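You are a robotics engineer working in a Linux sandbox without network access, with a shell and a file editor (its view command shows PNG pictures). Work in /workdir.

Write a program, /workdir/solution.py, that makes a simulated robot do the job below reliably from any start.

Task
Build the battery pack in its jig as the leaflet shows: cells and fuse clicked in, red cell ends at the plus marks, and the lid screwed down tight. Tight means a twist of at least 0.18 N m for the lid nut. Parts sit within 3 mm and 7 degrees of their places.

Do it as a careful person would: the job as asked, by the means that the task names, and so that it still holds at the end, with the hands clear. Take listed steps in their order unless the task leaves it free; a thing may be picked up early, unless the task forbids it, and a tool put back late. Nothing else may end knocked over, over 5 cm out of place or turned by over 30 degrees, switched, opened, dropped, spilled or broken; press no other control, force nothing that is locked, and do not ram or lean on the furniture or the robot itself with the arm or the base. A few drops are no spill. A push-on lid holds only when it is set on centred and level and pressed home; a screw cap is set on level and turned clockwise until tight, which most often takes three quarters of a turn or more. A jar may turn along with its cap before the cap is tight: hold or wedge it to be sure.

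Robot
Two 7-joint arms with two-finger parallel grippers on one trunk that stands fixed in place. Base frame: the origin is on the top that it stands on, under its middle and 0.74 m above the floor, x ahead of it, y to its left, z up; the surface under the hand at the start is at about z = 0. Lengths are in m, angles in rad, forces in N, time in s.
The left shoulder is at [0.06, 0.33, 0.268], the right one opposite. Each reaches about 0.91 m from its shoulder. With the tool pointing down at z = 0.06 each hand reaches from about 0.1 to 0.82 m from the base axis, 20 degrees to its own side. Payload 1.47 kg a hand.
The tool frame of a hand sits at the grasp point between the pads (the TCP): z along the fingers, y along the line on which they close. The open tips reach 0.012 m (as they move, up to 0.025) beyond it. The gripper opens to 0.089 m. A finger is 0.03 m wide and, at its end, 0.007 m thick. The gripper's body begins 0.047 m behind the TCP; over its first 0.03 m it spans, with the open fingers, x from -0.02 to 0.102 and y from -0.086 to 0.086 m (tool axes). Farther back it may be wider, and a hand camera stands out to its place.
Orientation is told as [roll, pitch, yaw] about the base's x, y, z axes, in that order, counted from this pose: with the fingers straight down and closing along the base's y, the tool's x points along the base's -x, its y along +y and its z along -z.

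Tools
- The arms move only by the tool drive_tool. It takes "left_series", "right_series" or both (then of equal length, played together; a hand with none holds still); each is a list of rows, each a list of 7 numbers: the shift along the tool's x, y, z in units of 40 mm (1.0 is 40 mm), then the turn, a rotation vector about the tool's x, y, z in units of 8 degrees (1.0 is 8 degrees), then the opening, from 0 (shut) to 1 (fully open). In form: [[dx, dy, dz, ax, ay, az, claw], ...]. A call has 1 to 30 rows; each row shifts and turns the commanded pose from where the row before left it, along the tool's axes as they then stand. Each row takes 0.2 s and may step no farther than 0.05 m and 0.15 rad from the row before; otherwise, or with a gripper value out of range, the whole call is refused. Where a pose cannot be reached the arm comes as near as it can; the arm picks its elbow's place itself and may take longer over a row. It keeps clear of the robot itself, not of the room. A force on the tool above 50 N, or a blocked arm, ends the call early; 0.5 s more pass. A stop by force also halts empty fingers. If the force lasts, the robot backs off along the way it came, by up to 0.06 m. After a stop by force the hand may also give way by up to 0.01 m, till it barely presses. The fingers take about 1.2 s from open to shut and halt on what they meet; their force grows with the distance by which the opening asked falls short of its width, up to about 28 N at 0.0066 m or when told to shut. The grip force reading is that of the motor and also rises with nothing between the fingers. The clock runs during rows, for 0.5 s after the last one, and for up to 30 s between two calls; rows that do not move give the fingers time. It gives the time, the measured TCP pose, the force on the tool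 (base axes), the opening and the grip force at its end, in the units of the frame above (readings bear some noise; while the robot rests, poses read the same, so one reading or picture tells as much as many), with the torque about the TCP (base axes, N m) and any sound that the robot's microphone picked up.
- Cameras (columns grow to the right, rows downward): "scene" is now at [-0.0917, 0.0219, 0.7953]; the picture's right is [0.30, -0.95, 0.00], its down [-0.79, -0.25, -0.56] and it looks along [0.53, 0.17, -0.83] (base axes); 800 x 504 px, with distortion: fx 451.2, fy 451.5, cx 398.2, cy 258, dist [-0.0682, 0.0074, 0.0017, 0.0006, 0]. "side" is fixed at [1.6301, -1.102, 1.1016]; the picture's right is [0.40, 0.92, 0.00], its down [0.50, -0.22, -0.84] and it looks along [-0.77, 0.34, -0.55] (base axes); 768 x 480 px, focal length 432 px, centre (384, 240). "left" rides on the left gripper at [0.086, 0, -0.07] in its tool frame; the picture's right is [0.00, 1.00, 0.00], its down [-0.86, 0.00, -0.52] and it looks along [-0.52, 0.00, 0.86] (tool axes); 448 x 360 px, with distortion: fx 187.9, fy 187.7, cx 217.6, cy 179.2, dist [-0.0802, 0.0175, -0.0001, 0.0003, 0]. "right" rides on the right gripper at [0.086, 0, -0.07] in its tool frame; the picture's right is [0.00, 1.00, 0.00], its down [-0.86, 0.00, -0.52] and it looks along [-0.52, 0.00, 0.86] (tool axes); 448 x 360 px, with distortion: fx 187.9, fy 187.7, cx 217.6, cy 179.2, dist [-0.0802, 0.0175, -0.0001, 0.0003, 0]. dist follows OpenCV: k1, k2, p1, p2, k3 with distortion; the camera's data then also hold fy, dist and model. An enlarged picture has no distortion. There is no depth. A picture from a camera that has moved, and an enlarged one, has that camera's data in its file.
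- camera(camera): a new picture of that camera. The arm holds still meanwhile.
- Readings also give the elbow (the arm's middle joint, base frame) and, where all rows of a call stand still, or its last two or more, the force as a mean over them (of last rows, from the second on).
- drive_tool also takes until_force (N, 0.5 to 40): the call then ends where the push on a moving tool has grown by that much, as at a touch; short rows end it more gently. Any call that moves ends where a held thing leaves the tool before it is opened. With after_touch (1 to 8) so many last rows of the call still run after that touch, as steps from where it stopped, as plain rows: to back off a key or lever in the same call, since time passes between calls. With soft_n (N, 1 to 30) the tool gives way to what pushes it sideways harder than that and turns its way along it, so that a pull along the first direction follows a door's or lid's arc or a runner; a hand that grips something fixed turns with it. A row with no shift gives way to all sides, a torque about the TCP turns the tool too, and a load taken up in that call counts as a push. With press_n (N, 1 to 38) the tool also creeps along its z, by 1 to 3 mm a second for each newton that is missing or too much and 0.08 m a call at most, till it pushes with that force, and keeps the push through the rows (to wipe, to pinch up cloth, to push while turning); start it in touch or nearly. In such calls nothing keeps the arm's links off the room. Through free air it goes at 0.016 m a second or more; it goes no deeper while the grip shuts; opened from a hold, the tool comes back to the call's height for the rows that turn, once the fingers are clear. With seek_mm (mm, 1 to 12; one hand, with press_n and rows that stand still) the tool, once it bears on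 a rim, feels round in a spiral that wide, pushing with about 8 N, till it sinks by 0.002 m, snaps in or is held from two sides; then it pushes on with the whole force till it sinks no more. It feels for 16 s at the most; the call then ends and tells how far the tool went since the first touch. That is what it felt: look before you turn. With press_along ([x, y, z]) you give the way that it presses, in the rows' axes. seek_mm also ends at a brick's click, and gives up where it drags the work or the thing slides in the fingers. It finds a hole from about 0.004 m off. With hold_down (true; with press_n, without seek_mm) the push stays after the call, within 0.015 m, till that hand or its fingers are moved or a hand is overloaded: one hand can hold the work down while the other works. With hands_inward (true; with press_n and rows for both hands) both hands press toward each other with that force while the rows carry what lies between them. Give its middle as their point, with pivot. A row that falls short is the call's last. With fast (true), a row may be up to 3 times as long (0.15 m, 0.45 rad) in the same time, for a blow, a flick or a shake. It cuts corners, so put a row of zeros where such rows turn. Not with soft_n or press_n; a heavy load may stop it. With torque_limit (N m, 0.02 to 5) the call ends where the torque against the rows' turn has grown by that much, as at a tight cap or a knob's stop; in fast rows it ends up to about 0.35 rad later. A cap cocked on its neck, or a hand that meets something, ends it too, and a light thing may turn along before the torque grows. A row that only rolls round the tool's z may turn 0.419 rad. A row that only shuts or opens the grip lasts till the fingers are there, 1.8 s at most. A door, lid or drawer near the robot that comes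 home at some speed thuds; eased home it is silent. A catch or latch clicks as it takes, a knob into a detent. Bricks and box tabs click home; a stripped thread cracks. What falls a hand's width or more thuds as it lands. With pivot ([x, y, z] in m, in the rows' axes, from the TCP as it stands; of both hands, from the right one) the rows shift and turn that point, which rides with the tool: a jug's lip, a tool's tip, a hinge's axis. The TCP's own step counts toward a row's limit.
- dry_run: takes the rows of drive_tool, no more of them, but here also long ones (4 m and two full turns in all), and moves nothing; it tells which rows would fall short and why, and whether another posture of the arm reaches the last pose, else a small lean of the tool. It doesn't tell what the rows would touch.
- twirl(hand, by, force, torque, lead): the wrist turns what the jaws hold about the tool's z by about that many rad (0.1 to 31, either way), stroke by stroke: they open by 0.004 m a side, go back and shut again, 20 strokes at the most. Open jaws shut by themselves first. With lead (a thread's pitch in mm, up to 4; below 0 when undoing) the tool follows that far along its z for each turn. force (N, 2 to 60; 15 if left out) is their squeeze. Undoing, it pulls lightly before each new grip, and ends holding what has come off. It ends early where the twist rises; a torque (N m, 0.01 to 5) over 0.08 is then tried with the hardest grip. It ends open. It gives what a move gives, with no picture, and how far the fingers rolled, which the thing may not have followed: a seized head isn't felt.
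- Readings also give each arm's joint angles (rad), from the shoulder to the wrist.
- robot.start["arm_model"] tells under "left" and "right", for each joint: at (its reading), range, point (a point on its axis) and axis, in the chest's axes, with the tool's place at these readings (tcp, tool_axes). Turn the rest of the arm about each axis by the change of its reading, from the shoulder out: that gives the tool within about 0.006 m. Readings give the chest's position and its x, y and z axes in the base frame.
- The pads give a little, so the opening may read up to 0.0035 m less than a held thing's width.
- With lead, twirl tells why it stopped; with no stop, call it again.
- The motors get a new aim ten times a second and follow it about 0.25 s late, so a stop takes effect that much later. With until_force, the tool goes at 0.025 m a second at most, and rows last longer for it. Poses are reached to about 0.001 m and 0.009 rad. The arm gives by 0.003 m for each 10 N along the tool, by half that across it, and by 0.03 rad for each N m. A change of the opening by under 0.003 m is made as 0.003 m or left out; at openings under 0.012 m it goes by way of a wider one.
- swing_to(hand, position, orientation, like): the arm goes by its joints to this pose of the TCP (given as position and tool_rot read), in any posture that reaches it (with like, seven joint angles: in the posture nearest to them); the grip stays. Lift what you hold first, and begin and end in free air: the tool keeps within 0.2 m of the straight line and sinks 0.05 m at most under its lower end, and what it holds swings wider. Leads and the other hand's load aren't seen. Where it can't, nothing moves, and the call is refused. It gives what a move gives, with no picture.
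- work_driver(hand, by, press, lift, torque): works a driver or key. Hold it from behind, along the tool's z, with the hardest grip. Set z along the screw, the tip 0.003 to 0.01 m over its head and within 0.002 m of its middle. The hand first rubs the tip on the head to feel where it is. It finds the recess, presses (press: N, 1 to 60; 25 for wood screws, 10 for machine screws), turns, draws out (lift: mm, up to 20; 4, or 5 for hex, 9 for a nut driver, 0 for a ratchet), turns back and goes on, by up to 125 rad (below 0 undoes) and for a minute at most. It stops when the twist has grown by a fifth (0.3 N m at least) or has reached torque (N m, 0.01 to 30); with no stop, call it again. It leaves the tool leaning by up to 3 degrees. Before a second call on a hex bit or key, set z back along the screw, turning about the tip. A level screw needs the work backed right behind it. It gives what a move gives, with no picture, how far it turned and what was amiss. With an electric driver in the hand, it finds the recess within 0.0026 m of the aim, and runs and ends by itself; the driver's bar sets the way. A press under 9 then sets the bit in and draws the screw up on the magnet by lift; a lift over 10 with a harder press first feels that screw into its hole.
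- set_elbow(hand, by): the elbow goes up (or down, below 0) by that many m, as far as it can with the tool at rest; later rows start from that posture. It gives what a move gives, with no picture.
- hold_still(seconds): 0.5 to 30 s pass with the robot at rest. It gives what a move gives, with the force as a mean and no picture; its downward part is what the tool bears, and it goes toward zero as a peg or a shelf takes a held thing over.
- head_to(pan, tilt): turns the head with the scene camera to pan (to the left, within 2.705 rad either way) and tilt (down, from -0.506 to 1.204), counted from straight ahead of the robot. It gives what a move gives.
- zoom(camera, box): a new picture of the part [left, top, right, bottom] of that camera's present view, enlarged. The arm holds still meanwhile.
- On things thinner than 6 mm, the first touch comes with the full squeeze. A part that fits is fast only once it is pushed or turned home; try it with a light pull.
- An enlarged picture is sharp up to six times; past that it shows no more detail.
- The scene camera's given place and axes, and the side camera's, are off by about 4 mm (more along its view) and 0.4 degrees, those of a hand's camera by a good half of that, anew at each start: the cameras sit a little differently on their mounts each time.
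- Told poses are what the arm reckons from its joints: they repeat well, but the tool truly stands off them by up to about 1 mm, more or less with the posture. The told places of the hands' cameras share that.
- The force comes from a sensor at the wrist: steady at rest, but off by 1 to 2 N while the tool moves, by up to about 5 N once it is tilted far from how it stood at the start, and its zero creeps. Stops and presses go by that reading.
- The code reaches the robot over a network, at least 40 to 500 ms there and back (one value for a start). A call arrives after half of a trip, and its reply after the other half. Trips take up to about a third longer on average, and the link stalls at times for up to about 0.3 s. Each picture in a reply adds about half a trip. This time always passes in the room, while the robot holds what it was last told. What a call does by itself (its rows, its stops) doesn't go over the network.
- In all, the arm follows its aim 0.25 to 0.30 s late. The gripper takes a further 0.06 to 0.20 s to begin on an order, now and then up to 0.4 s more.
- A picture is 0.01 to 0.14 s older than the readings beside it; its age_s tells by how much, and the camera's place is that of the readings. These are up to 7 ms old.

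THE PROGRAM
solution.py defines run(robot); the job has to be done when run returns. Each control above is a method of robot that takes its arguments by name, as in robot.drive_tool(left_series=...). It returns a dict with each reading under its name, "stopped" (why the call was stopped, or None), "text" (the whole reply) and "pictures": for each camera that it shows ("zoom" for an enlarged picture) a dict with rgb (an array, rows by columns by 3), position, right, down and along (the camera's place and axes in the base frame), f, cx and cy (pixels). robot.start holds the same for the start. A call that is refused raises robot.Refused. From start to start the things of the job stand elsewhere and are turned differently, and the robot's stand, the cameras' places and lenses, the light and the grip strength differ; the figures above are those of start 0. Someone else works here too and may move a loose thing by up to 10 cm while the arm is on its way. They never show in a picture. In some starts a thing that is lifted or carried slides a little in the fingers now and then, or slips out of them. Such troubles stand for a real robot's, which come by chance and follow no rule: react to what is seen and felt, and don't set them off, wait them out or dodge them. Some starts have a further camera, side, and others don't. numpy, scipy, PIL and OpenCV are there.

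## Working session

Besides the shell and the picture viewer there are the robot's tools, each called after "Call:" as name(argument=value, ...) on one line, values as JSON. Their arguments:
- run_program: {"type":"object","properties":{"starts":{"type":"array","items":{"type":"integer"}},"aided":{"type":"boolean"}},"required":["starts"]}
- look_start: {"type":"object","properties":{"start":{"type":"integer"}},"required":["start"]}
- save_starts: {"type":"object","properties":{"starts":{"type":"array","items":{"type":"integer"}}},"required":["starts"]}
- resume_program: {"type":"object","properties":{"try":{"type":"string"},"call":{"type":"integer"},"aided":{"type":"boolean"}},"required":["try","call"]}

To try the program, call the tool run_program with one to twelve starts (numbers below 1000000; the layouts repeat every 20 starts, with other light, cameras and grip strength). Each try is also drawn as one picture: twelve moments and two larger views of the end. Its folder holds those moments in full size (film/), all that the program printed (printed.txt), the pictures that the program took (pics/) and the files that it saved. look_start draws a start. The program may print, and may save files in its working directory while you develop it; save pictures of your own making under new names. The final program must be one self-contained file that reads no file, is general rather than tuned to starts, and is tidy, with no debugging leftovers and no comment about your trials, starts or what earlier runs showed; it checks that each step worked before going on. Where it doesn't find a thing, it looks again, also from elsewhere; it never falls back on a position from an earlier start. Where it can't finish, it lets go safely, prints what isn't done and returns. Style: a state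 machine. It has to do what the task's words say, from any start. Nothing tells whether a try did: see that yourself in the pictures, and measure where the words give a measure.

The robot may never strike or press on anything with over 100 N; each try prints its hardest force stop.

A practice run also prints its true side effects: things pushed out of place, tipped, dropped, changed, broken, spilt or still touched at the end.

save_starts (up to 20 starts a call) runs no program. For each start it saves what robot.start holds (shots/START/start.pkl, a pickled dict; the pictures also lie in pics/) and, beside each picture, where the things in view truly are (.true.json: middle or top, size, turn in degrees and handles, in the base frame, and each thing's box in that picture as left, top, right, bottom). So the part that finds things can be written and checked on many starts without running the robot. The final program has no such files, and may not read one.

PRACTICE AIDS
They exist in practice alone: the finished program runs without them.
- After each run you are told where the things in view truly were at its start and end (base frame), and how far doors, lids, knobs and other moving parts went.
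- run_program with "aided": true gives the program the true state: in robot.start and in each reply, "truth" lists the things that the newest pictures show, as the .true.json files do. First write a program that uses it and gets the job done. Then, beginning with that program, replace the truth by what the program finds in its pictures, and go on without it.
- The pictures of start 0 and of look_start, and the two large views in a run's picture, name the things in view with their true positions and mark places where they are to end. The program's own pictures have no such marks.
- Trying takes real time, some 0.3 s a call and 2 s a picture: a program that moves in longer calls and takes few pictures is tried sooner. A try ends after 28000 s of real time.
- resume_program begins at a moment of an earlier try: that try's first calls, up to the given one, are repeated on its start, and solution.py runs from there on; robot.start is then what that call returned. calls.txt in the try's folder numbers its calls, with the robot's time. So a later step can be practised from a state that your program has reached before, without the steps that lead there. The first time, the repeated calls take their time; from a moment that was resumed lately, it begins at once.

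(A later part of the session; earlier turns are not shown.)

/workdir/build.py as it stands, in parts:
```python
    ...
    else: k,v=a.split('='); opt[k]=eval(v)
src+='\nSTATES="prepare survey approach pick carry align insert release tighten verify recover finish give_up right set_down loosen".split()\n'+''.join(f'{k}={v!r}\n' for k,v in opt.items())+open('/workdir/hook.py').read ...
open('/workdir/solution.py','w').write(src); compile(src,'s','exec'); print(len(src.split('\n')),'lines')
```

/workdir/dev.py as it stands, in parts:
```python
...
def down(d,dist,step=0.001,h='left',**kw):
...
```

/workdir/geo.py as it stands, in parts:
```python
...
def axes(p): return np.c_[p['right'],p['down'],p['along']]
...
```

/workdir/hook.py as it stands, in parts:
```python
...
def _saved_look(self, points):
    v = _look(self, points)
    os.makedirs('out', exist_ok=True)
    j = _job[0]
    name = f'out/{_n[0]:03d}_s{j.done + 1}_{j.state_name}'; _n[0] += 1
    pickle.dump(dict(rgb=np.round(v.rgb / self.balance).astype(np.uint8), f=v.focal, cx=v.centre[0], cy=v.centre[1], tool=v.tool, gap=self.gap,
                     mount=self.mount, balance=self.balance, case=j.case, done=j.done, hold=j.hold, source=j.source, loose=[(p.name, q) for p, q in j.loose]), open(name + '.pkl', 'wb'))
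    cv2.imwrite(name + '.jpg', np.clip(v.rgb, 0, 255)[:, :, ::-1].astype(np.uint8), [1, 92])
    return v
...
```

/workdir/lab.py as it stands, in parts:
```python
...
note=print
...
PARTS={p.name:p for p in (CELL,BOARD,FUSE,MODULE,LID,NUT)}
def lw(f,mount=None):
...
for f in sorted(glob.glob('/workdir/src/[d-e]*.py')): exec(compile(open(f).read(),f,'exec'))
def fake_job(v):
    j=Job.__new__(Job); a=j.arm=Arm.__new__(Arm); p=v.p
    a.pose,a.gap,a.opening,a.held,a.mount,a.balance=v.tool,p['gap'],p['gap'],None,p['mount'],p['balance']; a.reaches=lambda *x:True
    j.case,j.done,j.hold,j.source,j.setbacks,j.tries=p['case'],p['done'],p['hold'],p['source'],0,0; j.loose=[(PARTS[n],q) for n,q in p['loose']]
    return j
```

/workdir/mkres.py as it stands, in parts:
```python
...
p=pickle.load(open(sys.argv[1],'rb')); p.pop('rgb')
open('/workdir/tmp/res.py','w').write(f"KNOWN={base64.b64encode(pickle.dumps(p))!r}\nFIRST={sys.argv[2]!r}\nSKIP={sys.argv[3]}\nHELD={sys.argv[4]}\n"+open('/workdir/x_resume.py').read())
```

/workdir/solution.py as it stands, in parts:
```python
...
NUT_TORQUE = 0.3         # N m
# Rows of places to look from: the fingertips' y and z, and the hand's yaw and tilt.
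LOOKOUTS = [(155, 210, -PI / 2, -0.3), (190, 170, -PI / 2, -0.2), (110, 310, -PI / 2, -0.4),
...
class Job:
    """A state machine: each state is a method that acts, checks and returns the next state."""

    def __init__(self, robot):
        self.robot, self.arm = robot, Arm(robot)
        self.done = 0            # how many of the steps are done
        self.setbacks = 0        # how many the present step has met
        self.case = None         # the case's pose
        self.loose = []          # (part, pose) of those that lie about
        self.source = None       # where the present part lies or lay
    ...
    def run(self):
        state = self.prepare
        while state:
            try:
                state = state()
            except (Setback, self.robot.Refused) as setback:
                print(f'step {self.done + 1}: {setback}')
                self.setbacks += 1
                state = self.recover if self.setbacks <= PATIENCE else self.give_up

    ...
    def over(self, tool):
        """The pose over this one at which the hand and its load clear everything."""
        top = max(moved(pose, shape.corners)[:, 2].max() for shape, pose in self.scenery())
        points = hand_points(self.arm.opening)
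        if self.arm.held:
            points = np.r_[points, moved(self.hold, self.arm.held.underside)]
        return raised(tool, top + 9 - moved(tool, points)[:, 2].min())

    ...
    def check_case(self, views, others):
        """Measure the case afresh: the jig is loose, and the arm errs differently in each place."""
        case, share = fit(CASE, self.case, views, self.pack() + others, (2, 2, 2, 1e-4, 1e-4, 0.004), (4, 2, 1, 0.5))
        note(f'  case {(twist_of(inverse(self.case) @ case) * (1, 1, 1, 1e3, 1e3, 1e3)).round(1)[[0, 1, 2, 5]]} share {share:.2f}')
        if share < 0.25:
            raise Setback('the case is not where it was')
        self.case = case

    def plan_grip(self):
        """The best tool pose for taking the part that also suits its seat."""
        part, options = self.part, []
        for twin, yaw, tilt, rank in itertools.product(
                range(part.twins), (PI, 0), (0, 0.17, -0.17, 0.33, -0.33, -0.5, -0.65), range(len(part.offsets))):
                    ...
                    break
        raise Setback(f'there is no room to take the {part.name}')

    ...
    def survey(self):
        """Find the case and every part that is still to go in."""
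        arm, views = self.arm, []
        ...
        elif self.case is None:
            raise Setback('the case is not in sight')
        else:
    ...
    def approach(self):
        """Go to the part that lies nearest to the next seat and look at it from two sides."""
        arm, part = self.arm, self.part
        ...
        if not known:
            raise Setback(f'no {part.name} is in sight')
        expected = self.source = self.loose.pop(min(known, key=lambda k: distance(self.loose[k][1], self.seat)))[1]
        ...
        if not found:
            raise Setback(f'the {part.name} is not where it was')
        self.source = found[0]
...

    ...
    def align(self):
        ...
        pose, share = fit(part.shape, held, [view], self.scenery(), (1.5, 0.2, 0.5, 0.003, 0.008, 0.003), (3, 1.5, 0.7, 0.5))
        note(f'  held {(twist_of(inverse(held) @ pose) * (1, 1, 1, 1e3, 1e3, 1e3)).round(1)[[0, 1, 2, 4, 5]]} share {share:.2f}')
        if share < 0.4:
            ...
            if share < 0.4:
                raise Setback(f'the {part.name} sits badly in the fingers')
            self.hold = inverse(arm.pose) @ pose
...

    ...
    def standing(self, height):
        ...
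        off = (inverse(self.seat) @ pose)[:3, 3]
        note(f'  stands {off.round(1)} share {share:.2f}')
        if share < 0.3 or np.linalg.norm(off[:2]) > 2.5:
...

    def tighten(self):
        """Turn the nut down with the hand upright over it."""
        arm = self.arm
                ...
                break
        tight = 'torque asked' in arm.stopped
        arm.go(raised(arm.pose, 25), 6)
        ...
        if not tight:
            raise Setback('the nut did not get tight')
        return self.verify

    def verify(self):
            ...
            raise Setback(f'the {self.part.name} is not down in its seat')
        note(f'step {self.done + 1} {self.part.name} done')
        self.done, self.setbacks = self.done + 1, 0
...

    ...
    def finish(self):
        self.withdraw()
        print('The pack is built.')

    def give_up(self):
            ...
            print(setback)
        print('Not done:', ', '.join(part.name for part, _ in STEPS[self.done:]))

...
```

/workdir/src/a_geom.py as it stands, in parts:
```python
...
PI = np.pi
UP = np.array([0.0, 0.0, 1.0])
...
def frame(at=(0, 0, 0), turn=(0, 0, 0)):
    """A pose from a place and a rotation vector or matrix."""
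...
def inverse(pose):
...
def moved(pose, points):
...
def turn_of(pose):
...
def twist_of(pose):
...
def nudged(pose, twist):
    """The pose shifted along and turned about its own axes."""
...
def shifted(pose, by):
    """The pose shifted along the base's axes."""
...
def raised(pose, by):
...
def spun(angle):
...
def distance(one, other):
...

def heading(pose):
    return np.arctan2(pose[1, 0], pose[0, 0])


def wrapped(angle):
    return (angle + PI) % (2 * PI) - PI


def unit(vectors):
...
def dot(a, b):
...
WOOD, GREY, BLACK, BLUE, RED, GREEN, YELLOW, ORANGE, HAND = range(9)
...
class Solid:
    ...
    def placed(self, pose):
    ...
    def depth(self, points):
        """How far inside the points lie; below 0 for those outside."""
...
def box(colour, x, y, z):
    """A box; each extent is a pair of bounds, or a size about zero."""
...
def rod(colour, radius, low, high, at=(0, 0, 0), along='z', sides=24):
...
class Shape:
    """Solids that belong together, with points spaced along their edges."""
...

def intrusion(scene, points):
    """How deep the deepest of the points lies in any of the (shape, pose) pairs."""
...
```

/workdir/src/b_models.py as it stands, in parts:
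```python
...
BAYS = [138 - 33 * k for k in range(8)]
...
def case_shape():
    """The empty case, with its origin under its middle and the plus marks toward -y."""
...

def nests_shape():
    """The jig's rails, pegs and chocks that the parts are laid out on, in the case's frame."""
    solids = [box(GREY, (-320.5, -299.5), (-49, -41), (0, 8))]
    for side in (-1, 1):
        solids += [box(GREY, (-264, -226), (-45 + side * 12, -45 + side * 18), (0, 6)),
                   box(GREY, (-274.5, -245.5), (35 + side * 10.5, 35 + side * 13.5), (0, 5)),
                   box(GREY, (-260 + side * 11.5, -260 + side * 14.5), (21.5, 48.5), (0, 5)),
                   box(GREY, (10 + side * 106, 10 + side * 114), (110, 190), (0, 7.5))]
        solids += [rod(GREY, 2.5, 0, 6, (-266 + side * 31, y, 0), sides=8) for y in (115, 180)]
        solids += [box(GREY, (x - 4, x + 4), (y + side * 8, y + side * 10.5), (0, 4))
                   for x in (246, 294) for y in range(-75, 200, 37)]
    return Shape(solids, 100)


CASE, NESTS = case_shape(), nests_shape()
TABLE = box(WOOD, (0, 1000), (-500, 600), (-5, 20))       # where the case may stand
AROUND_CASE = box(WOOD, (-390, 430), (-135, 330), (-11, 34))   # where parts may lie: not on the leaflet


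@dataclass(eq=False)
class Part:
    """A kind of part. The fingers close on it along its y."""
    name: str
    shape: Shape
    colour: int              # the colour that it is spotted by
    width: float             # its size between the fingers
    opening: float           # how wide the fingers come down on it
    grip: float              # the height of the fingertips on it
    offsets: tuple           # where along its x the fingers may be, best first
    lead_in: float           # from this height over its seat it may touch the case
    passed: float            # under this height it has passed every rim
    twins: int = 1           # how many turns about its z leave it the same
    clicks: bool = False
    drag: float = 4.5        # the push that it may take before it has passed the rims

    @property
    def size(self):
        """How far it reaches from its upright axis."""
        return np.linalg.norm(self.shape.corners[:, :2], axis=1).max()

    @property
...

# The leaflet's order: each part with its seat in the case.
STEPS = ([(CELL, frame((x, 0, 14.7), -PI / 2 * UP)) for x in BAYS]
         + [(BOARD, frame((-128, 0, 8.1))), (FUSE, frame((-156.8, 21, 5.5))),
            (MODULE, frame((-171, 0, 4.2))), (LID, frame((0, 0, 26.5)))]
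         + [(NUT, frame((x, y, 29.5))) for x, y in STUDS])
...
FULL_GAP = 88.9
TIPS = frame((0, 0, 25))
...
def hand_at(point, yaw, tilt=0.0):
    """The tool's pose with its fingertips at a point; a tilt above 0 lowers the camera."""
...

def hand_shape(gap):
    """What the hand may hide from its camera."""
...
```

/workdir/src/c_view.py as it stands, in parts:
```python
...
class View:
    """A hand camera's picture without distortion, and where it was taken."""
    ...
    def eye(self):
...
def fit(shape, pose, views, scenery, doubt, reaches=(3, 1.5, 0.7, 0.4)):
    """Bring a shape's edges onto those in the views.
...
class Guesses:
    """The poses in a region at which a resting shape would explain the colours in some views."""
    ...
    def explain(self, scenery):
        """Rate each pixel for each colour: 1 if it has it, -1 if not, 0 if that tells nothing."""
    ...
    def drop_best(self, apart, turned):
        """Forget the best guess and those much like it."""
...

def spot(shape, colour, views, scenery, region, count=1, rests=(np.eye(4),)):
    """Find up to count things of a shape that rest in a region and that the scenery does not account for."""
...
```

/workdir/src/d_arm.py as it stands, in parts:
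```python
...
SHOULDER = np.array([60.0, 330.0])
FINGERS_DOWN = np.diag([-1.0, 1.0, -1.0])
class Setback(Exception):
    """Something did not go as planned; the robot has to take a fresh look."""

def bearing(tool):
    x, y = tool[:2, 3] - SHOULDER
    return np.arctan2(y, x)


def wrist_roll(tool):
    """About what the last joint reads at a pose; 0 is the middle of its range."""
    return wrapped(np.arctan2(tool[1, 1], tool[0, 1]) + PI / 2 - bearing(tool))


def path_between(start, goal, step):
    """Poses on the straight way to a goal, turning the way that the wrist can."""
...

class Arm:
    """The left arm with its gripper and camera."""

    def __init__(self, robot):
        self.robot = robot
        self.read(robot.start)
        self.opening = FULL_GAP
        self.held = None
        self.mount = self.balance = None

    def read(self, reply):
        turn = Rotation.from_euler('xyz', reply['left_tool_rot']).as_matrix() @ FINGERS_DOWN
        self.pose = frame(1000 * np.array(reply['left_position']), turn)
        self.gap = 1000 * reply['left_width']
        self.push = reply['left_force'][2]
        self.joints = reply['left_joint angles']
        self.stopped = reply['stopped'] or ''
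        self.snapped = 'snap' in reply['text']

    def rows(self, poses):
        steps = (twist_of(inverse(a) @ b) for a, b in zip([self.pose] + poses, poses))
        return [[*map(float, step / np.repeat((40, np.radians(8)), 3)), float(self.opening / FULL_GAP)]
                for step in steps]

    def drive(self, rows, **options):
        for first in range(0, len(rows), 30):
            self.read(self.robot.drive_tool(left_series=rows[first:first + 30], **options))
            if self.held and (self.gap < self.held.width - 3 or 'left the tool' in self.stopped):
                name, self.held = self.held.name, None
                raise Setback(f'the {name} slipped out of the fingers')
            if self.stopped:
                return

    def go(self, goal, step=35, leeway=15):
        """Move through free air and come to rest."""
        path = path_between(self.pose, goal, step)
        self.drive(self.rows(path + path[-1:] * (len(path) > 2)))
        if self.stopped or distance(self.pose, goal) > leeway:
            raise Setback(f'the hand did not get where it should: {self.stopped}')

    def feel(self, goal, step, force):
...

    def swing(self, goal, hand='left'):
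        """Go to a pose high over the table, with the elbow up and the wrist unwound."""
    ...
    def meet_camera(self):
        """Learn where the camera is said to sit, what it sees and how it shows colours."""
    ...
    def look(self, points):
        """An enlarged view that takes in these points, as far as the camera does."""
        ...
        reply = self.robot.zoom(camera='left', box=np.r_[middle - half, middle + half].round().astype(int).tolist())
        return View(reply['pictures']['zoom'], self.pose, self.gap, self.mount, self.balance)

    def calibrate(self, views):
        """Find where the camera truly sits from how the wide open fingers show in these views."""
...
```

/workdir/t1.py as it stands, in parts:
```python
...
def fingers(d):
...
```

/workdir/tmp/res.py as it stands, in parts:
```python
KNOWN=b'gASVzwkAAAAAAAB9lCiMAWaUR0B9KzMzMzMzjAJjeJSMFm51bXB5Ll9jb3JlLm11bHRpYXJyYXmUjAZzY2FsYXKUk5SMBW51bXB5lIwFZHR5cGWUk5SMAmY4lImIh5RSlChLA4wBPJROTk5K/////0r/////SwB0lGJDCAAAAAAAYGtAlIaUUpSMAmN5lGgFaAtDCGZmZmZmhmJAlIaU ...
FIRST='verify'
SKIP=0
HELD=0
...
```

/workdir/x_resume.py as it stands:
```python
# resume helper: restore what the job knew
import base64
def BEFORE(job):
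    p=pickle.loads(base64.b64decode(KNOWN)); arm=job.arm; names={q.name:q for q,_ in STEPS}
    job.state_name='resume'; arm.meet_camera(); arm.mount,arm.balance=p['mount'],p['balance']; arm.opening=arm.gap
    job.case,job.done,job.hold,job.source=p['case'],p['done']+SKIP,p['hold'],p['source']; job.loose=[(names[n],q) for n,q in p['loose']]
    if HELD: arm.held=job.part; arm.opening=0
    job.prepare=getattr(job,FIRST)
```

View /workdir/tmp/m.png

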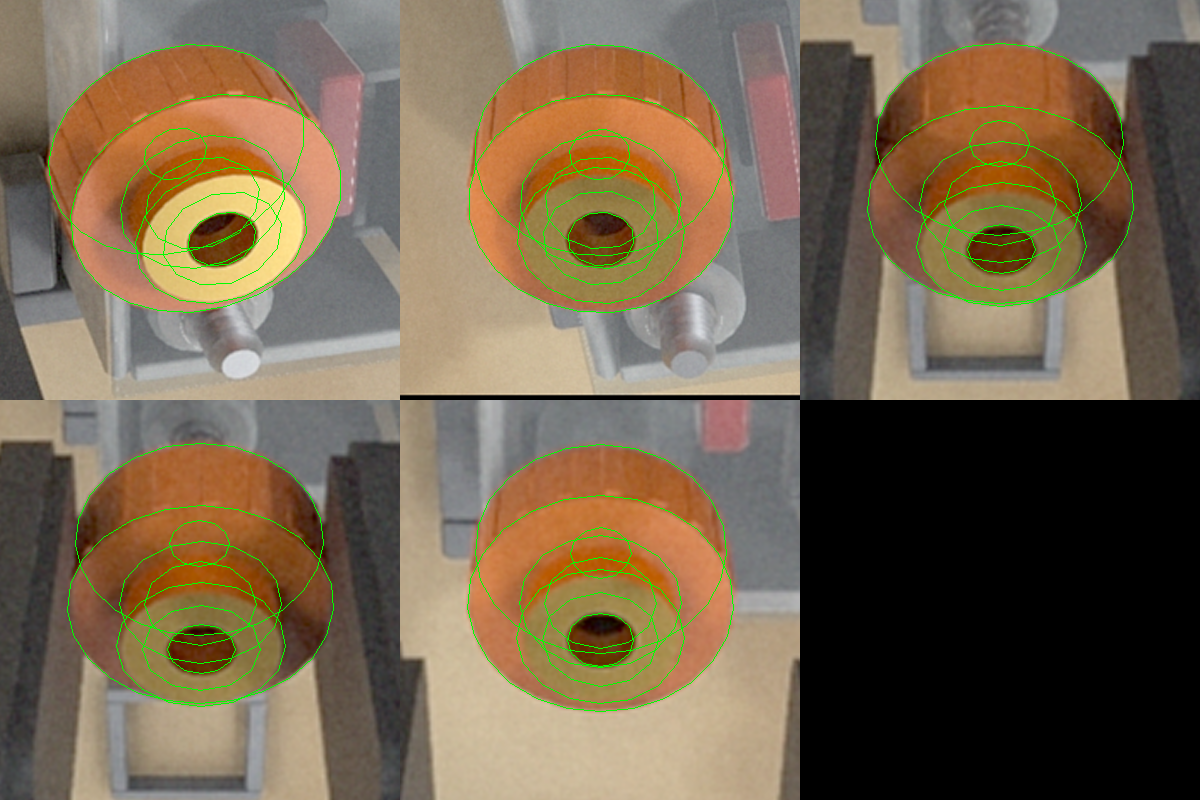

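```bash
cd /workdir && rm -rf src_old && cp -r src src_old && python3 - <<'E'
import re
s=open('src/b_models.py').read()
a=s.index('def nests_shape'); b=s.index('# The leaflet\'s order')
s=s[:a]+'''def nests_shape():
    """The jig's rails, pegs and chocks that the parts are laid out on, in the case's frame."""
    solids = [box(BLACK, (-320.5, -299.5), (-49, -41), (0, 8))]
    for side in (-1, 1):
        solids += [box(BLACK, (-264, -226), (-45 + side * 12, -45 + side * 18), (0, 6)),
                   box(GREY, (-274.5, -245.5), (35 + side * 10.5, 35 + side * 13.5), (0, 5)),
                   box(GREY, (-260 + side * 11.5, -260 + side * 14.5), (21.5, 48.5), (0, 5)),
                   box(BLACK, (10 + side * 106, 10 + side * 114), (110, 190), (0, 7.5))]
        solids += [rod(BLACK, 2.5, 0, 6, (-266 + side * 31, y, 0), sides=8) for y in (115, 180)]
        solids += [box(BLACK, (x - 4, x + 4), (y + side * 8, y + side * 10.5), (0, 4))
                   for x in (246, 294) for y in range(-75, 200, 37)]
    return Shape(solids, 100)


CASE, NESTS = case_shape(), nests_shape()
TABLE = box(WOOD, (0, 1000), (-500, 600), (-5, 20))            # where the case may stand
AROUND_CASE = box(WOOD, (-390, 430), (-135, 330), (-11, 34))   # where parts may lie


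@dataclass(eq=False)
class Pinch:
    """A way to hold a part."""
    axis: int                # the part's axis along which the fingers close
    centre: tuple            # the point between them
    width: float
    depth: float             # how far the fingertips should reach past that point


@dataclass(eq=False)
class Part:
    """A kind of part."""
    name: str
    shape: Shape
    colour: int              # the colour that it is spotted by
    pinches: list            # the usual one first
    lead_in: float           # from this height over its seat it may touch the case
    passed: float            # under this height it has passed every rim
    twins: int = 1           # how many turns about its z leave it the same
    clicks: bool = False
    falls: tuple = ()        # the turns by which it may have toppled

    @property
    def size(self):
        """How far it reaches from its upright axis."""
        return np.linalg.norm(self.shape.corners[:, :2], axis=1).max()

    @property
    def underside(self):
        """Points among which its lowest is; the lid's clear plate is not in its shape."""
        return np.r_[self.shape.corners, LID_PLATE.corners] if self is LID else self.shape.corners


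CELL = Part('cell',
            Shape([rod(BLUE, 8.9, -31.6, 22.3, along='x'), rod(RED, 8.9, 22.3, 31.4, along='x'),
                   rod(GREY, 7.2, -31.7, 0, along='x'), rod(GREY, 3.6, 0, 32.1, along='x', sides=12)]),
            BLUE, [*(Pinch(1, (x, 0, 0), 18, 6.8) for x in (0, -18, 18)), Pinch(0, (0, 0, 0), 65, 6.8)],
            lead_in=15.5, passed=8, clicks=True)
BOARD = Part('protection board',
             Shape([box(GREEN, 29.8, 60, (0, 1.8)), box(GREY, 20, 22.1, (1, 14.9)),
                    box(YELLOW, (-12.5, 0.5), (20.7, 27.6), (1, 8.6)),
                    *(rod(GREY, 3, 1, 1.82, (side * 9, side * 24, 0), sides=12) for side in (-1, 1))]),
             GREEN, [Pinch(1, (0, 0, 12), 22, 4), Pinch(0, (0, 0, 1), 30, 2.5)], lead_in=7.5, passed=2.5)
FUSE = Part('fuse', Shape([box(RED, 18.2, 4.3, (8.1, 20)), box(GREY, 14, 1.3, (0, 8.2))], 0.8),
            RED, [Pinch(1, (4.5, 0, 16.5), 5, 3.5), Pinch(0, (0, 0, 15), 18.2, 4.5)],
            lead_in=7.5, passed=6, twins=2, clicks=True, falls=[(PI / 2, 0, 0)])
MODULE = Part('output module',
              Shape([box(BLACK, 20, 18, (0, 21)), rod(GREY, 5.7, -17, 0, (0, 0, 12.4), 'x', 16)]),
              BLACK, [Pinch(1, (8, 0, 18), 18, 3), Pinch(1, (0, 0, 10.5), 18, 4),
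                      Pinch(0, (-3.5, 0, 12), 27, 4)],
              lead_in=6.5, passed=2.5, falls=[(PI / 2, 0, 0), (-PI / 2, 0, 0), (0, PI / 2, 0), (0, PI, 0)])
LID = Part('lid',
           Shape([box(BLACK, 107.6, 13.4, (21.5, 28)),
                  *(box(BLACK, (side * 44.5, side * 54), 13.2, (3, 22)) for side in (-1, 1))]),
           BLACK, [Pinch(1, (0, 0, 25), 14, 7)], lead_in=10.5, passed=3, twins=2)
LID_PLATE = box(GREY, 372, 92, (0, 3))
NUT = Part('nut',
           Shape([rod(ORANGE, 13.1, 5.2, 15), rod(BLACK, 3.15, -0.02, 15.02, sides=12),
                  rod(ORANGE, 7.5, 1, 5.3, sides=12), rod(YELLOW, 7.5, 0, 1, sides=12)]),
           ORANGE, [Pinch(1, (0, 0, 10), 25, 4.5)],
           lead_in=7.5, passed=5.8, twins=12, falls=[(0, PI / 2, 0), (0, PI, 0)])

'''+s[b:]
a=s.index('def hand_shape')
s=s[:a]+'''def finger_length(gap):
    """The fingertips' z in the tool's frame: the fingers draw back as they open."""
    return np.interp(gap, (26, 50, 70, 89), (25, 23, 19, 12.6))


def hand_shape(gap):
    """What the hand may hide from its camera."""
    tip, inner = finger_length(gap), gap / 2
    solids = [box(HAND, (-20, 45), 120, (-65, -47))]
    for side in (-1, 1):
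        solids += [box(HAND, 34, (side * (inner - 0.6), side * (inner + 8)), (tip - 60, tip + 0.6)),
                   box(HAND, 20, (side * inner, side * (inner + 15)), (tip - 60, tip - 6)),
                   box(HAND, 34, (side * (inner + 3), side * (inner + 35)), (tip - 70, tip - 33))]
    return Shape(solids, 200)


def hand_points(gap):
    """Points on the fingers and the gripper's body that must stay clear of things."""
    tip, inner = finger_length(gap), gap / 2
    layers = [(np.linspace(-16, 16, 14), inner + np.linspace(0, 7.2, 5), tip - np.array([0, 5, 10, 20, 30])),
              (np.linspace(-8, 8, 7), inner + np.array([10.5, 13.8]), tip - np.array([10.5, 15, 20, 30])),
              ((-16, 0, 16), inner + np.array([20, 30]), [tip - 37]),
              ((-20, 20, 60, 102), np.linspace(0, 86, 9), (-47, -77))]
    half = np.array([point for layer in layers for point in itertools.product(*layer)], float)
    return np.r_[half, half * (1, -1, 1)]
'''
open('src/b_models.py','w').write(s)

s=open('src/a_geom.py').read()
a=s.index('def intrusion')
s=s[:a]+'''def intrudes(scene, points, slack=0.0):
    """Whether any of the points lies deeper than slack in any of the (shape, pose) pairs."""
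    for shape, pose in scene:
        inside = moved(inverse(pose), points)
        inside = inside[((inside > shape.corners.min(0)) & (inside < shape.corners.max(0))).all(1)]
        if len(inside) and any(solid.depth(inside).max() > slack for solid in shape.solids):
            return True
    return False
'''
s=s.replace('''def heading(pose):
    return np.arctan2(pose[1, 0], pose[0, 0])
''','''def heading(pose):
    return np.arctan2(pose[1, 0], pose[0, 0])


def lowest(poses, points):
    """The height of the lowest of the points, for a pose or for each of many."""
    return (poses[..., 2, :3] @ points.T).min(-1) + poses[..., 2, 3]
''')
open('src/a_geom.py','w').write(s)

s=open('src/c_view.py').read()
a=s.index('def spot(')
s=s[:a]+'''def refine(shape, guess, views, scenery, finest):
    """Fit a guessed shape as resting level or, if that is clearly better, as leaning on something."""
    reaches = (5, 3, 1.5, finest)
    level = fit(shape, guess, views, scenery, np.r_[5, 5, 5, abs(guess[2, :3]) * 0.2 + 0.001], reaches)
    if level[1] > 0.5:
        return level
    leaning = fit(shape, guess, views, scenery, (5, 5, 5, 0.2, 0.2, 0.2), (8, 5) + reaches)
    return leaning if leaning[1] > level[1] + 0.2 else level


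def spot(shape, colour, views, scenery, region, count=1, falls=()):
    """Find up to count things of a shape that rest in a region and that the scenery does not account for."""
    guesses = [Guesses(shape, colour, frame(turn=turn), views, scenery, region)
               for turn in [(0, 0, 0), *falls]]
    grain = np.mean([(view.eye[2] - region.middle[2]) / view.focal for view in views])
    found, tried = [], []
    while len(found) < count:
        others = scenery + [(shape, pose) for pose in found]
        for some in guesses:
            for _ in range(5):
                best = max((merit for merit, _ in tried), default=0)
                if not len(some.scores) or some.scores[0] + 0.75 < best:
                    break
                pose, share = refine(shape, some.best(), views, others, max(0.5, grain))
                merit = some.scores[0] + share - 0.08 * (some is not guesses[0])
                note(f'  spot {colour} score {some.scores[0]:.2f} share {share:.2f} at {pose[:3, 3].round(1)} {np.degrees(turn_of(pose)).round(0)}')
                some.drop_best(*((6, 0.6) if share > 0.15 else (15, PI)))
                if share > 0.2 and merit > 0.8:
                    tried.append((merit, pose))
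                if merit > 1.25:
                    break
        if not tried:
            break
        found.append(max(tried, key=lambda trial: trial[0])[1])
        tried = [trial for trial in tried if not intrudes(
            [(shape, found[-1])], moved(trial[1], (shape.corners + 3 * shape.corners.mean(0)) / 4))]
        for some in guesses:
            some.explain(others + [(shape, found[-1])])
            some.rank()
    return found
'''
open('src/c_view.py','w').write(s)

s=open('src/d_arm.py').read()
s=s.replace('''def bearing(tool):
    x, y = tool[:2, 3] - SHOULDER
    return np.arctan2(y, x)
''','''def bearing(tool):
    """The direction from the shoulder to a pose, or to each of many."""
    return np.arctan2(tool[..., 1, 3] - SHOULDER[1], tool[..., 0, 3] - SHOULDER[0])
''').replace('''np.arctan2(tool[1, 1], tool[0, 1]) + PI / 2 - bearing(tool))
''','''np.arctan2(tool[..., 1, 1], tool[..., 0, 1]) + PI / 2 - bearing(tool))


def lean_off(tool):
    """How much farther outward the fingers point than suits the arm at that distance."""
    way = tool[..., :2, 3] - SHOULDER
    suited = np.interp(np.linalg.norm(way, axis=-1), (120, 180, 220, 640, 735, 850),
                       (-0.33, -0.2, 0, 0, 0.22, 0.65))
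    return dot(tool[..., :2, 2], unit(way)) - suited
''')
a=s.index('class Arm:'); b=s.index('    def swing')
s=s[:a]+'''class Arm:
    """The left arm with its gripper and camera."""

    def __init__(self, robot):
        self.robot = robot
        self.opening = FULL_GAP  # the gap that the fingers are told to keep
        self.held = None         # the pinch, while they hold a part
        self.snapped = False     # whether a click was heard since this was last cleared
        self.mount = self.lens = self.balance = None
        self.read(robot.start)
        self.idle = self.force   # what the wrist felt before the last touch

    def read(self, reply):
        turn = Rotation.from_euler('xyz', reply['left_tool_rot']).as_matrix() @ FINGERS_DOWN
        self.pose = frame(1000 * np.array(reply['left_position']), turn)
        self.gap = 1000 * reply['left_width']
        self.force = np.array(reply['left_force'])
        self.joints = reply['left_joint angles']
        self.stopped = reply['stopped'] or ''
        self.snapped |= 'snap' in reply['text']

    @property
    def push(self):
        """How hard the hand presses down."""
        return (self.force - self.idle)[2]

    def rows(self, poses):
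        steps = (twist_of(inverse(a) @ b) for a, b in zip([self.pose] + poses, poses))
        return [[*map(float, step / np.repeat((40, np.radians(8)), 3)), float(self.opening / FULL_GAP)]
                for step in steps]

    def drive(self, poses, **options):
        rows = self.rows(poses)
        for first in range(0, len(rows), 30):
            self.read(self.robot.drive_tool(left_series=rows[first:first + 30], **options))
            if self.held and (self.gap < self.held.width - 3 or 'left the tool' in self.stopped):
                self.held = None
                raise Setback('the part slipped out of the fingers')
            if self.stopped:
                return

    def follow(self, path, leeway=15):
        """Move through free air and come to rest."""
        self.drive(path + path[-1:] * (len(path) > 2))
        if self.stopped or distance(self.pose, path[-1]) > leeway:
            raise Setback(f'the hand did not get where it should: {self.stopped or "out of reach"}')

    def go(self, goal, step=35, leeway=15):
        self.follow(path_between(self.pose, goal, step), leeway)

    def feel(self, goal, step, force):
        """Move until the hand gets there or meets something; tell whether it met something."""
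        self.idle = self.force
        self.drive(path_between(self.pose, goal, step), until_force=force)
        return bool(self.stopped)

    def seek(self, force):
        """Feel round for the way down from a rim; tell whether there was one."""
        self.drive([self.pose] * 2, press_n=force, seek_mm=4, press_along=(-self.pose[2, :3]).tolist())
        return self.snapped or 'sank' in self.stopped

    def ease(self):
        """Back off until the hand barely presses."""
        for _ in range(3):
            if self.push > 2.5:
                self.go(raised(self.pose, 0.35 * (self.push - 1)))

    def miss(self, goal):
        """How far the fingertips are from where they are at a goal, in the base's axes."""
        return ((self.pose - goal) @ TIPS)[:3, 3]

    def settle(self, goal, lever=0):
        """Work off the servos' errors, for points up to lever mm from the fingers."""
        for _ in range(8):
            error, miss = twist_of(inverse(self.pose @ TIPS) @ goal @ TIPS), self.miss(goal)
            if np.linalg.norm(miss[:2]) < 0.25 and abs(miss[2]) < 1 and abs(error[5]) * lever < 0.3:
                return
            self.go(nudged(self.pose @ TIPS, 0.65 * error) @ inverse(TIPS))

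    def lower(self, goal, pause, step, force):
        """Come down on a goal, taking exact aim pause mm over it; tell how much too high it ended."""
        if not self.feel(raised(goal, pause), 5, force + 1):
            self.settle(raised(goal, pause), 10)
            self.feel(goal, step, force)
        height = self.miss(goal)[2]
        self.ease()
        return height

    def bear_down(self, goal, passed):
        """Press straight down, bit by bit, until it clicks; no force is used above the height passed."""
        log = []
        for _ in range(35):
            miss = self.miss(goal)
            log.append(f'{miss[2]:.1f}:{self.push:.0f}')
            if self.snapped or miss[2] < -3 or self.push > (5 if miss[2] > passed else 42):
                break
            self.go(shifted(self.pose, -1.5 * UP - 0.4 * miss * (1, 1, 0) * (self.push < 2)), 1)
        note('  bore', ' '.join(log), miss[:2].round(1), self.snapped)

    def grip(self, opening):
        self.opening = min(opening, FULL_GAP)
        self.drive([self.pose])

    def let_go(self):
        """Open the fingers just enough and draw them off upward."""
        self.held = None
        self.grip(self.gap + 3.5)
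        self.go(raised(self.pose, 28), 5)

    def reaches(self, *poses):
        reply = self.robot.dry_run(left_series=self.rows(list(poses)))
        if 'short' in reply['text']: note('  dry', reply['text'][26:90])
        return 'fall short' not in reply['text']

'''+s[b:]
s=s.replace('''        return View(reply['pictures']['zoom']''','''        self.snapped |= 'snap' in reply['text']
        return View(reply['pictures']['zoom']''')
open('src/d_arm.py','w').write(s)
E
cat > src/e_job.py <<'E'


# ------------------------------------------------------------------ grips

TILTS = (0, 0.17, -0.17, 0.33, -0.33, 0.42, -0.5, -0.65, -0.9, -1.15)
DIP = frame((3.5, 0, 14.6), (0, -0.15, 0))     # from its seat: a cell with its minus end in the bay


def grips_on(part, pose):
    """The ways to take a part as it lies: the tool's poses, their pinches and how poor a hold each gives."""
    found = []
    for twin, (rank, pinch) in itertools.product(range(part.twins), enumerate(part.pinches)):
        turned = pose @ spun(2 * PI * twin / part.twins)
        across = turned[:3, pinch.axis]
        if abs(across[2]) > 0.45:
            continue
        along = unit(np.cross(across, UP))
        centre = frame(moved(turned, pinch.centre), np.c_[along, across, np.cross(along, across)])
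        hands = [(centre @ hand_at((0, 0, 0), yaw, tilt), abs(tilt)) for yaw in (0, PI) for tilt in TILTS]
        for aside, share in itertools.product((0, 4, -4, 8, -8, 12, -12), (1, 0.7, 0.4)):
            slip = frame((aside, 0, share * pinch.depth + TIPS[2, 3] - finger_length(pinch.width)))
            flaw = 2 * rank + abs(aside) / 4 + 2 * (1 - share) + 4 * abs(across[2])
            found += [(hand @ slip, turned, pinch, flaw + tilt) for hand, tilt in hands]
    return found


@dataclass
class Plan:
    """How a part is to be moved."""
    pinch: Pinch
    opening: float           # how wide the fingers come down on it
    source: np.ndarray       # where it lies
    hold: np.ndarray         # its pose in the tool's frame
    target: np.ndarray       # where it is to go

    @property
    def take(self):
        return self.source @ inverse(self.hold)

    @property
    def put(self):
        return self.target @ inverse(self.hold)


def plans(part, pose, targets, scenery, level):
    """The plans that keep the hand clear of the scenery and of the jig's level, best first."""
    grips = grips_on(part, pose)
    if not grips or not targets:
        return
    takes, sources, pinches, flaws = map(np.array, zip(*grips))
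    corners = {pinch: hand_points(pinch.width) for pinch in part.pinches}
    puts = np.array([target @ inverse(sources) @ takes for target in targets])
    costs = flaws + (wrist_roll(takes) ** 2 + wrist_roll(puts) ** 2) / 8 + 8 * abs(lean_off(takes))
    costs += 8 * np.maximum(-lean_off(puts) - 0.4, 0)
    for pinch in part.pinches:
        some = pinches == pinch
        room = np.minimum(lowest(takes[some], corners[pinch]) - min(level, lowest(pose, part.underside)),
                          lowest(puts[:, some], corners[pinch]) - level)
        costs[:, some] += np.where(room > 0, np.maximum(2 - room, 0), np.inf)
    costs[-puts[:, :, 2, 2] < 0.35] = np.inf
    for index in np.argsort(costs, axis=None)[:min(600, np.isfinite(costs).sum())]:
        which, k = np.unravel_index(index, costs.shape)
        width = pinches[k].width
        if intrudes(scenery, moved(puts[which, k], hand_points(width + 2)), 0.3):
            continue
        for spare, margin in ((12, 3), (7, 2), (3.5, 0)):
            if not intrudes(scenery, moved(takes[k], hand_points(width + spare + margin))):
                yield Plan(pinches[k], width + spare, sources[k], inverse(takes[k]) @ sources[k], targets[which])
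                break


def on_handle(part, pose, lid):
    """Poses on the lid's handle for a toppled part: a quarter turn nearer to upright, and as it lies.

    The handle stands free, so that the hand can lean far there. As it lies, the part is set
    with the side that has to come up toward the robot, which is how the arm can turn it.
    """
    upper = pose[2, :3]
    rising = UP if abs(upper[2]) < 0.7 else np.array([1.0, 0, 0])
    upper = np.sign(upper) * (abs(upper) == abs(upper).max())
    lying = frame(turn=np.array([-rising, np.cross(rising, upper), upper]))
    outward = heading(lid) + PI * (np.cos(heading(lid) - bearing(lid)) < 0)
    middle = part.pinches[-1].centre

    def laid(attitude):
        at = moved(lid, LID.shape.corners[:, 2].max() * UP) - moved(attitude, middle) * (1, 1, 0)
        return raised(shifted(attitude, at), -lowest(attitude, part.shape.corners))

    turned = frame(turn=(0, PI / 2, 0)) @ lying
    return [laid(spun(outward + k * PI / 2) @ turned) for k in range(4)], [laid(spun(outward) @ lying)]


# ------------------------------------------------------------------ the job

PATIENCE = 8             # setbacks that one step may meet
NUT_TORQUE = 0.3         # N m
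NUT_START = 4.2          # a nut's height over the lid when its thread is about to catch
# Rows of places to look from: the fingertips' y and z, and the hand's tilt.
LOOKOUTS = [(155, 210, -0.3), (190, 170, -0.2), (100, 230, -0.4), (150, 240, 0.05)]


def around(pose, radius):
    return pose[:3, 3] + radius * np.r_[np.eye(3), -np.eye(3)]


class Job:
    """A state machine: each state is a method that acts, checks and returns the next state."""

    def __init__(self, robot):
        self.robot, self.arm = robot, Arm(robot)
        self.done = 0            # how many of the steps are done
        self.setbacks = 0        # how many the present step has met
        self.stopovers = 0       # how often its part was set down for a new grip
        self.tries = 0           # how often it has missed its seat since it was picked up
        self.pressed = False     # whether it was pressed from above since then
        self.case = None         # the case's pose
        self.loose = []          # (part, pose) of those that lie about
        self.nests = {}          # where each kind was first seen
        self.mirages = []        # (shape, pose) of sightings that a close look did not bear out
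        self.plan = None

    def run(self):
        state = self.prepare
        while state:
            try:
                state = state()
            except (Setback, self.robot.Refused) as setback:
                print(f'step {self.done + 1}: {setback}')
                self.setbacks += 1
                state = self.recover if self.setbacks <= PATIENCE else self.give_up

    # What is known.

    @property
    def part(self):
        return STEPS[self.done][0]

    @property
    def seat(self):
        return self.case @ STEPS[self.done][1]

    @property
    def home(self):
        """The tool's pose when the held part is in its seat."""
        return self.seat @ inverse(self.plan.hold)

    def pack(self):
        return [(part.shape, self.case @ seat) for part, seat in STEPS[:self.done]]

    def scenery(self):
        loose = [(part.shape, pose) for part, pose in self.loose]
        return [(CASE, self.case), (NESTS, self.case)] + self.pack() + loose

    def lid(self):
        """Where the lid is, if that is known."""
        return next((pose for shape, pose in self.scenery() if shape is LID.shape), None)

    def in_seat(self, pose):
        """Whether the present part, at this pose, is in its seat or only short of being home."""
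        off = inverse(self.seat) @ pose
        turned = abs(wrapped(heading(off) * self.part.twins)) / self.part.twins
        return (np.linalg.norm(off[:2, 3]) < 3.5 and abs(off[2, 3]) < self.part.passed + 1.5
                and off[2, 2] > 0.99 and (turned < 0.1 or self.part is NUT))

    # Moving about and looking.

    def over(self, tool):
        """The pose over this one at which the hand and its load clear everything."""
        top = max(moved(pose, shape.corners)[:, 2].max() for shape, pose in self.scenery())
        points = hand_points(self.arm.opening)
        if self.arm.held:
            points = np.r_[points, moved(self.plan.hold, self.part.underside)]
        return raised(tool, top + 9 - lowest(tool, points))

    def rise(self):
        clear = self.over(self.arm.pose)
        if clear[2, 3] > self.arm.pose[2, 3] + 3:
            self.arm.go(clear, 12)

    def travel(self, tool, leeway=15):
        """Go to the pose over this one, keeping over everything on the way."""
        self.rise()
        path = path_between(self.arm.pose, self.over(tool), 28)
        self.arm.follow([max(pose, self.over(pose), key=lambda one: one[2, 3]) for pose in path], leeway)

    def upright_grip(self, point):
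        """The upright tool pose with the fingertips at this point of the seated part."""
        poses = [self.seat @ hand_at(point, yaw) for yaw in (0, PI)]
        return min(poses, key=lambda pose: abs(wrist_roll(pose)))

    def check_case(self, views, others, finest=0.5):
        """Measure the case afresh: the jig is loose, and the arm errs differently in each place."""
        case, share = fit(CASE, self.case, views, self.pack() + others,
                          (2, 2, 1, 1e-4, 1e-4, 0.004), (4, 2, 1, finest))
        note(f'  case {(twist_of(inverse(self.case) @ case) * (1, 1, 1, 1e3, 1e3, 1e3)).round(1)[[0, 1, 2, 5]]} share {share:.2f}')
        if share < 0.2:
            raise Setback('the case is not where it was')
        self.case = case

    def search(self, part, views, count):
        falls = part.falls if self.setbacks and part is self.part else ()
        poses = spot(part.shape, part.colour, views, self.scenery() + self.mirages,
                     AROUND_CASE.placed(self.case), count, falls)
        if part is CELL:
            poses = [frame(pose[:3, 3], heading(pose) * UP) @ frame(turn=(0, -np.arcsin(pose[2, 0]), 0))
                     for pose in poses]
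        return poses

    def standing(self, height):
        """Whether the part shows in its seat, at about that height over it."""
        view = self.arm.look(around(self.seat, 60))
        pose, share = fit(self.part.shape, raised(self.seat, height), [view], self.scenery(),
                          (1, 1, 1, 0.01, 0.01, 0.02), (3, 1.5, 0.7, 0.5))
        off = (inverse(self.seat) @ pose)[:3, 3] - height * UP
        note(f'  stands {off.round(1)} share {share:.2f}')
        return share > 0.3 and np.linalg.norm(off[:2]) < 3.5 and abs(off[2]) < (5 if self.pressed else 3)

    def choose_plan(self, pose):
        """Plan to take the part to its seat or, if no grip suits that, to a place for a new grip."""
        part = self.part
        nests = [nest @ spun(turn) for nest in self.nests.get(part, []) for turn in (0, PI * (part is CELL))
                 if distance(nest, pose) > 5 or pose[2, 2] < 0.9]
        nests = [nest for nest in nests if not intrudes(
            [(kind.shape, other) for kind, other in self.loose], moved(nest, part.shape.points * 1.2))]
        choices = [[self.seat], nests]
        if pose[2, 2] < 0.7 and self.lid() is not None:
            turned, lying = on_handle(part, pose, self.lid())
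            choices += [turned * (part is not FUSE), lying]
        for targets in choices:
            feasible = plans(part, pose, targets, self.scenery(), self.case[2, 3])
            for plan in itertools.islice(feasible, 0, 40, 1 + self.setbacks // 2):
                if self.arm.reaches(self.over(plan.take), plan.take, self.over(plan.put), plan.put):
                    self.plan, self.arm.opening = plan, plan.opening
                    note(f'  plan to {plan.target[:3, 3].round(0)} pinch {part.pinches.index(plan.pinch)} open {plan.opening} hold {(inverse(TIPS) @ plan.hold)[:3, 3].round(1)} z {plan.take[:3, 2].round(2)} {plan.put[:3, 2].round(2)}')
                    return
        raise Setback(f'there is no room to take the {part.name}')

    # The states.

    def prepare(self):
        self.arm.swing(hand_at((400, -300, 395), PI), 'right')
        return self.survey

    def survey(self):
        """Find the case and every part that is still to go in."""
        arm, views = self.arm, []
        y, z, tilt = LOOKOUTS[max(0, self.setbacks - 1) % len(LOOKOUTS)]
        arm.swing(hand_at((560, y, z), -PI / 2, tilt))
        arm.grip(FULL_GAP)
        if arm.mount is None:
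            arm.meet_camera()
        for x in (700, 590, 480, 370, 260, 170):
            arm.go(hand_at((x, y, z), -PI / 2, tilt), leeway=100)
            views.append(arm.look(moved(arm.pose, [(0, 75, 0), (0, -75, 0), (100, 0, 15), (-25, 0, 5)])))
        if self.case is None:
            arm.calibrate(views)
        pack = Shape(CASE.solids + [solid.placed(seat) for part, seat in STEPS[:self.done]
                                    for solid in part.shape.solids], 3)
        cases = spot(pack, RED if self.done < len(BAYS) else BLUE, views, [], TABLE)
        if cases:
            self.case = frame(cases[0][:3, 3], heading(cases[0]) * UP)
        elif self.case is None:
            raise Setback('the case is not in sight')
        else:
            self.check_case(views, [], 1.2)
        self.loose = []
        wanted = [part for part, _ in STEPS[self.done:]]
        for part in (CELL, BOARD, NUT, LID, MODULE, FUSE):
            if part in wanted:
                poses = self.search(part, views, wanted.count(part))
                self.loose += [(part, pose) for pose in poses]
                self.nests[part] = self.nests.get(part) or [pose for pose in poses if pose[2, 2] > 0.99]
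        return self.approach

    def approach(self):
        """Go to the part that lies nearest to the next seat and look at it from two sides."""
        arm, part = self.arm, self.part
        known = sorted((k for k, (kind, _) in enumerate(self.loose) if kind is part),
                       key=lambda k: distance(self.loose[k][1], self.seat))
        if not known:
            raise Setback(f'no {part.name} is in sight')
        _, expected = self.loose.pop(known[self.setbacks // 4 % len(known)])
        try:
            self.choose_plan(expected)
            hover = self.plan.take
        except Setback:
            hover = None
        if hover is None or hover[2, 2] > -0.75:
            hover = hand_at(expected[:3, 3], bearing(expected) + PI, -0.17)
        arm.opening = max(arm.opening, 25)
        toward = np.sign(hover[:3, 1] @ (self.case[:3, 3] + (0, 80, 0) - hover[:3, 3]))
        views = []
        for station in (hover @ frame((0, 55 * toward, 0)), hover):
            self.travel(raised(station, 0), leeway=60)
            views.append(arm.look(around(expected, part.size + 25)))
        found = self.search(part, views, 1)
        if not found:
            self.mirages.append((part.shape, expected))
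            raise Setback(f'the {part.name} is not where it was')
        if distance(found[0], expected) > 15:
            self.loose.append((part, found[0]))
            return self.approach
        if self.in_seat(found[0]) and (arm.snapped or not self.pressed):
            return self.tighten if part is NUT else self.press
        self.choose_plan(found[0])
        return self.pick

    def pick(self):
        arm, plan, name = self.arm, self.plan, self.part.name
        self.travel(plan.take)
        if arm.lower(plan.take, 18, 3, 5) > 3.5:
            raise Setback(f'the fingers met something over the {name}')
        arm.grip(0)
        if abs(arm.gap - plan.pinch.width) > 2.5:
            raise Setback(f'the fingers did not close on the {name}')
        note(f'  picked {(inverse(plan.take) @ arm.pose)[:3, 3].round(1)} gap {arm.gap:.1f} q {np.round(arm.joints, 1)}')
        plan.hold[[0, 2], 3] = (inverse(arm.pose) @ plan.source)[[0, 2], 3]
        arm.held, gripped = plan.pinch, arm.pose
        if distance(plan.source, self.seat) < 10 and arm.feel(raised(gripped, 14), 1.5, 4):
            arm.go(gripped, 3)
            arm.let_go()
            self.pressed = False
            raise Setback(f'the {name} is fast in its seat')
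        arm.go(raised(gripped, 14), 4)
        self.tries, self.pressed, self.mirages, arm.snapped = 0, False, [], False
        return self.carry if np.allclose(plan.target, self.seat) else self.set_down

    def set_down(self):
        """Put the part where it can be taken with a better grip."""
        self.travel(self.plan.put)
        self.arm.lower(raised(self.plan.put, -2), 14, 1.2, 3.5)
        self.arm.let_go()
        self.loose.append((self.part, self.plan.target))
        self.stopovers += 1
        if self.stopovers % 5 == 0:
            raise Setback(f'no grip on the {self.part.name} suits its seat')
        return self.approach

    def carry(self):
        self.travel(self.home)
        self.arm.feel(raised(self.home, self.part.lead_in + 5), 5, 7)
        return self.align

    def align(self):
        """Measure the held part and the case in one picture."""
        arm, part = self.arm, self.part
        held = arm.pose @ self.plan.hold
        view = arm.look(np.r_[around(self.seat, 60), moved(held, part.shape.corners)])
        pose, share = fit(part.shape, held, [view], self.scenery(),
                          (0.4, 0.2, 0.3, 0.003, 0.008, 0.003), (3, 1.5, 0.7, 0.5))
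        note(f'  held {(twist_of(inverse(held) @ pose) * (1, 1, 1, 1e3, 1e3, 1e3)).round(1)[[0, 1, 2, 4, 5]]} share {share:.2f}')
        if share < 0.45:
            slid = fit(part.shape, held, [view], self.scenery(),
                       (6, 0.3, 4, 0.003, 0.15, 0.003), (8, 5, 3, 1.5, 0.7, 0.5))
            note(f'  slid {(twist_of(inverse(held) @ slid[0]) * (1, 1, 1, 1e3, 1e3, 1e3)).round(1)[[0, 1, 2, 4, 5]]} share {slid[1]:.2f}')
            pose, share = slid if slid[1] > share + 0.1 else (pose, share)
        if share > 0.35:
            self.plan.hold = inverse(arm.pose) @ pose
        elif part is not FUSE:
            raise Setback(f'the {part.name} sits badly in the fingers')
        if intrudes(self.scenery(), moved(self.home, hand_points(arm.gap + 1)), 1.2):
            raise Setback(f'the {part.name} has slid too far in the fingers')
        self.check_case([view], [(part.shape, arm.pose @ self.plan.hold)])
        return self.gauge if part is CELL else self.insert

    def gauge(self):
        """Dip the cell's minus end into the bay and feel for its contact: the bay has little play."""
        arm, hold = self.arm, self.plan.hold
        dipped, way = self.seat @ DIP @ inverse(hold), -self.seat[:3, 0]
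        arm.go(raised(dipped, 7), 3)
        arm.settle(raised(dipped, 7))
        if arm.feel(dipped, 1.5, 4):
            return self.retry
        arm.settle(dipped)
        idle, log = arm.force, []
        for _ in range(14):
            arm.go(shifted(arm.pose, 0.7 * way))
            touched = (inverse(self.seat) @ arm.pose @ hold)[0, 3]
            log.append(f'{touched:.1f}:{(idle - arm.force) @ way:.1f}')
            if (idle - arm.force) @ way > 1.2:
                note('  gauge', ' '.join(log))
                self.case = shifted(self.case, -way * (touched + 1.5))
                return self.click_in
        note('  no contact', ' '.join(log))
        return self.retry

    def click_in(self):
        """Level the cell and press it into its clips."""
        arm, level = self.arm, raised(self.home, 12)
        arm.go(level, 1.5)
        arm.settle(level, CELL.size)
        arm.idle = arm.force
        arm.bear_down(self.home, CELL.passed)
        return self.release if arm.snapped or arm.miss(self.home)[2] < CELL.passed else self.retry

    def insert(self):
        """Lower the part into its seat, feeling round for the way in where it meets a rim."""
        arm, part = self.arm, self.part
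        aim = shifted(self.home, self.seat[:3, 0] * (0, -2, 2)[self.tries % 3])
        arm.settle(raised(aim, part.lead_in + 3), 180 if part is LID else part.size)
        arm.feel(raised(aim, -4), 1.2, 3.5)
        first = arm.miss(self.home)
        sank = (part is NUT or arm.miss(aim)[2] > part.passed) and arm.seek(28 if part.clicks else 6)
        if part.clicks and arm.miss(aim)[2] < part.lead_in + 1:
            arm.bear_down(frame(-arm.miss(aim)[2] * UP) @ arm.pose, part.lead_in + 1)
        miss = arm.miss(self.home)
        note('  insert', first.round(1), miss.round(1), sank, arm.stopped[29:70], arm.snapped)
        if part is NUT and not (sank and miss[2] > 1):
            return self.retry
        if arm.snapped or (miss[2] < part.passed and np.linalg.norm(miss[:2]) < 6):
            self.case = shifted(self.case, miss * (1, 1, 0))
            return self.release
        return self.retry

    def retry(self):
        """Lift the part off whatever it met and aim anew."""
        arm = self.arm
        note('  blocked', arm.miss(self.home).round(1))
        arm.ease()
        if arm.snapped:
            return self.release
        arm.go(raised(arm.pose, self.part.lead_in + 6 - arm.miss(self.home)[2]), 2.5)
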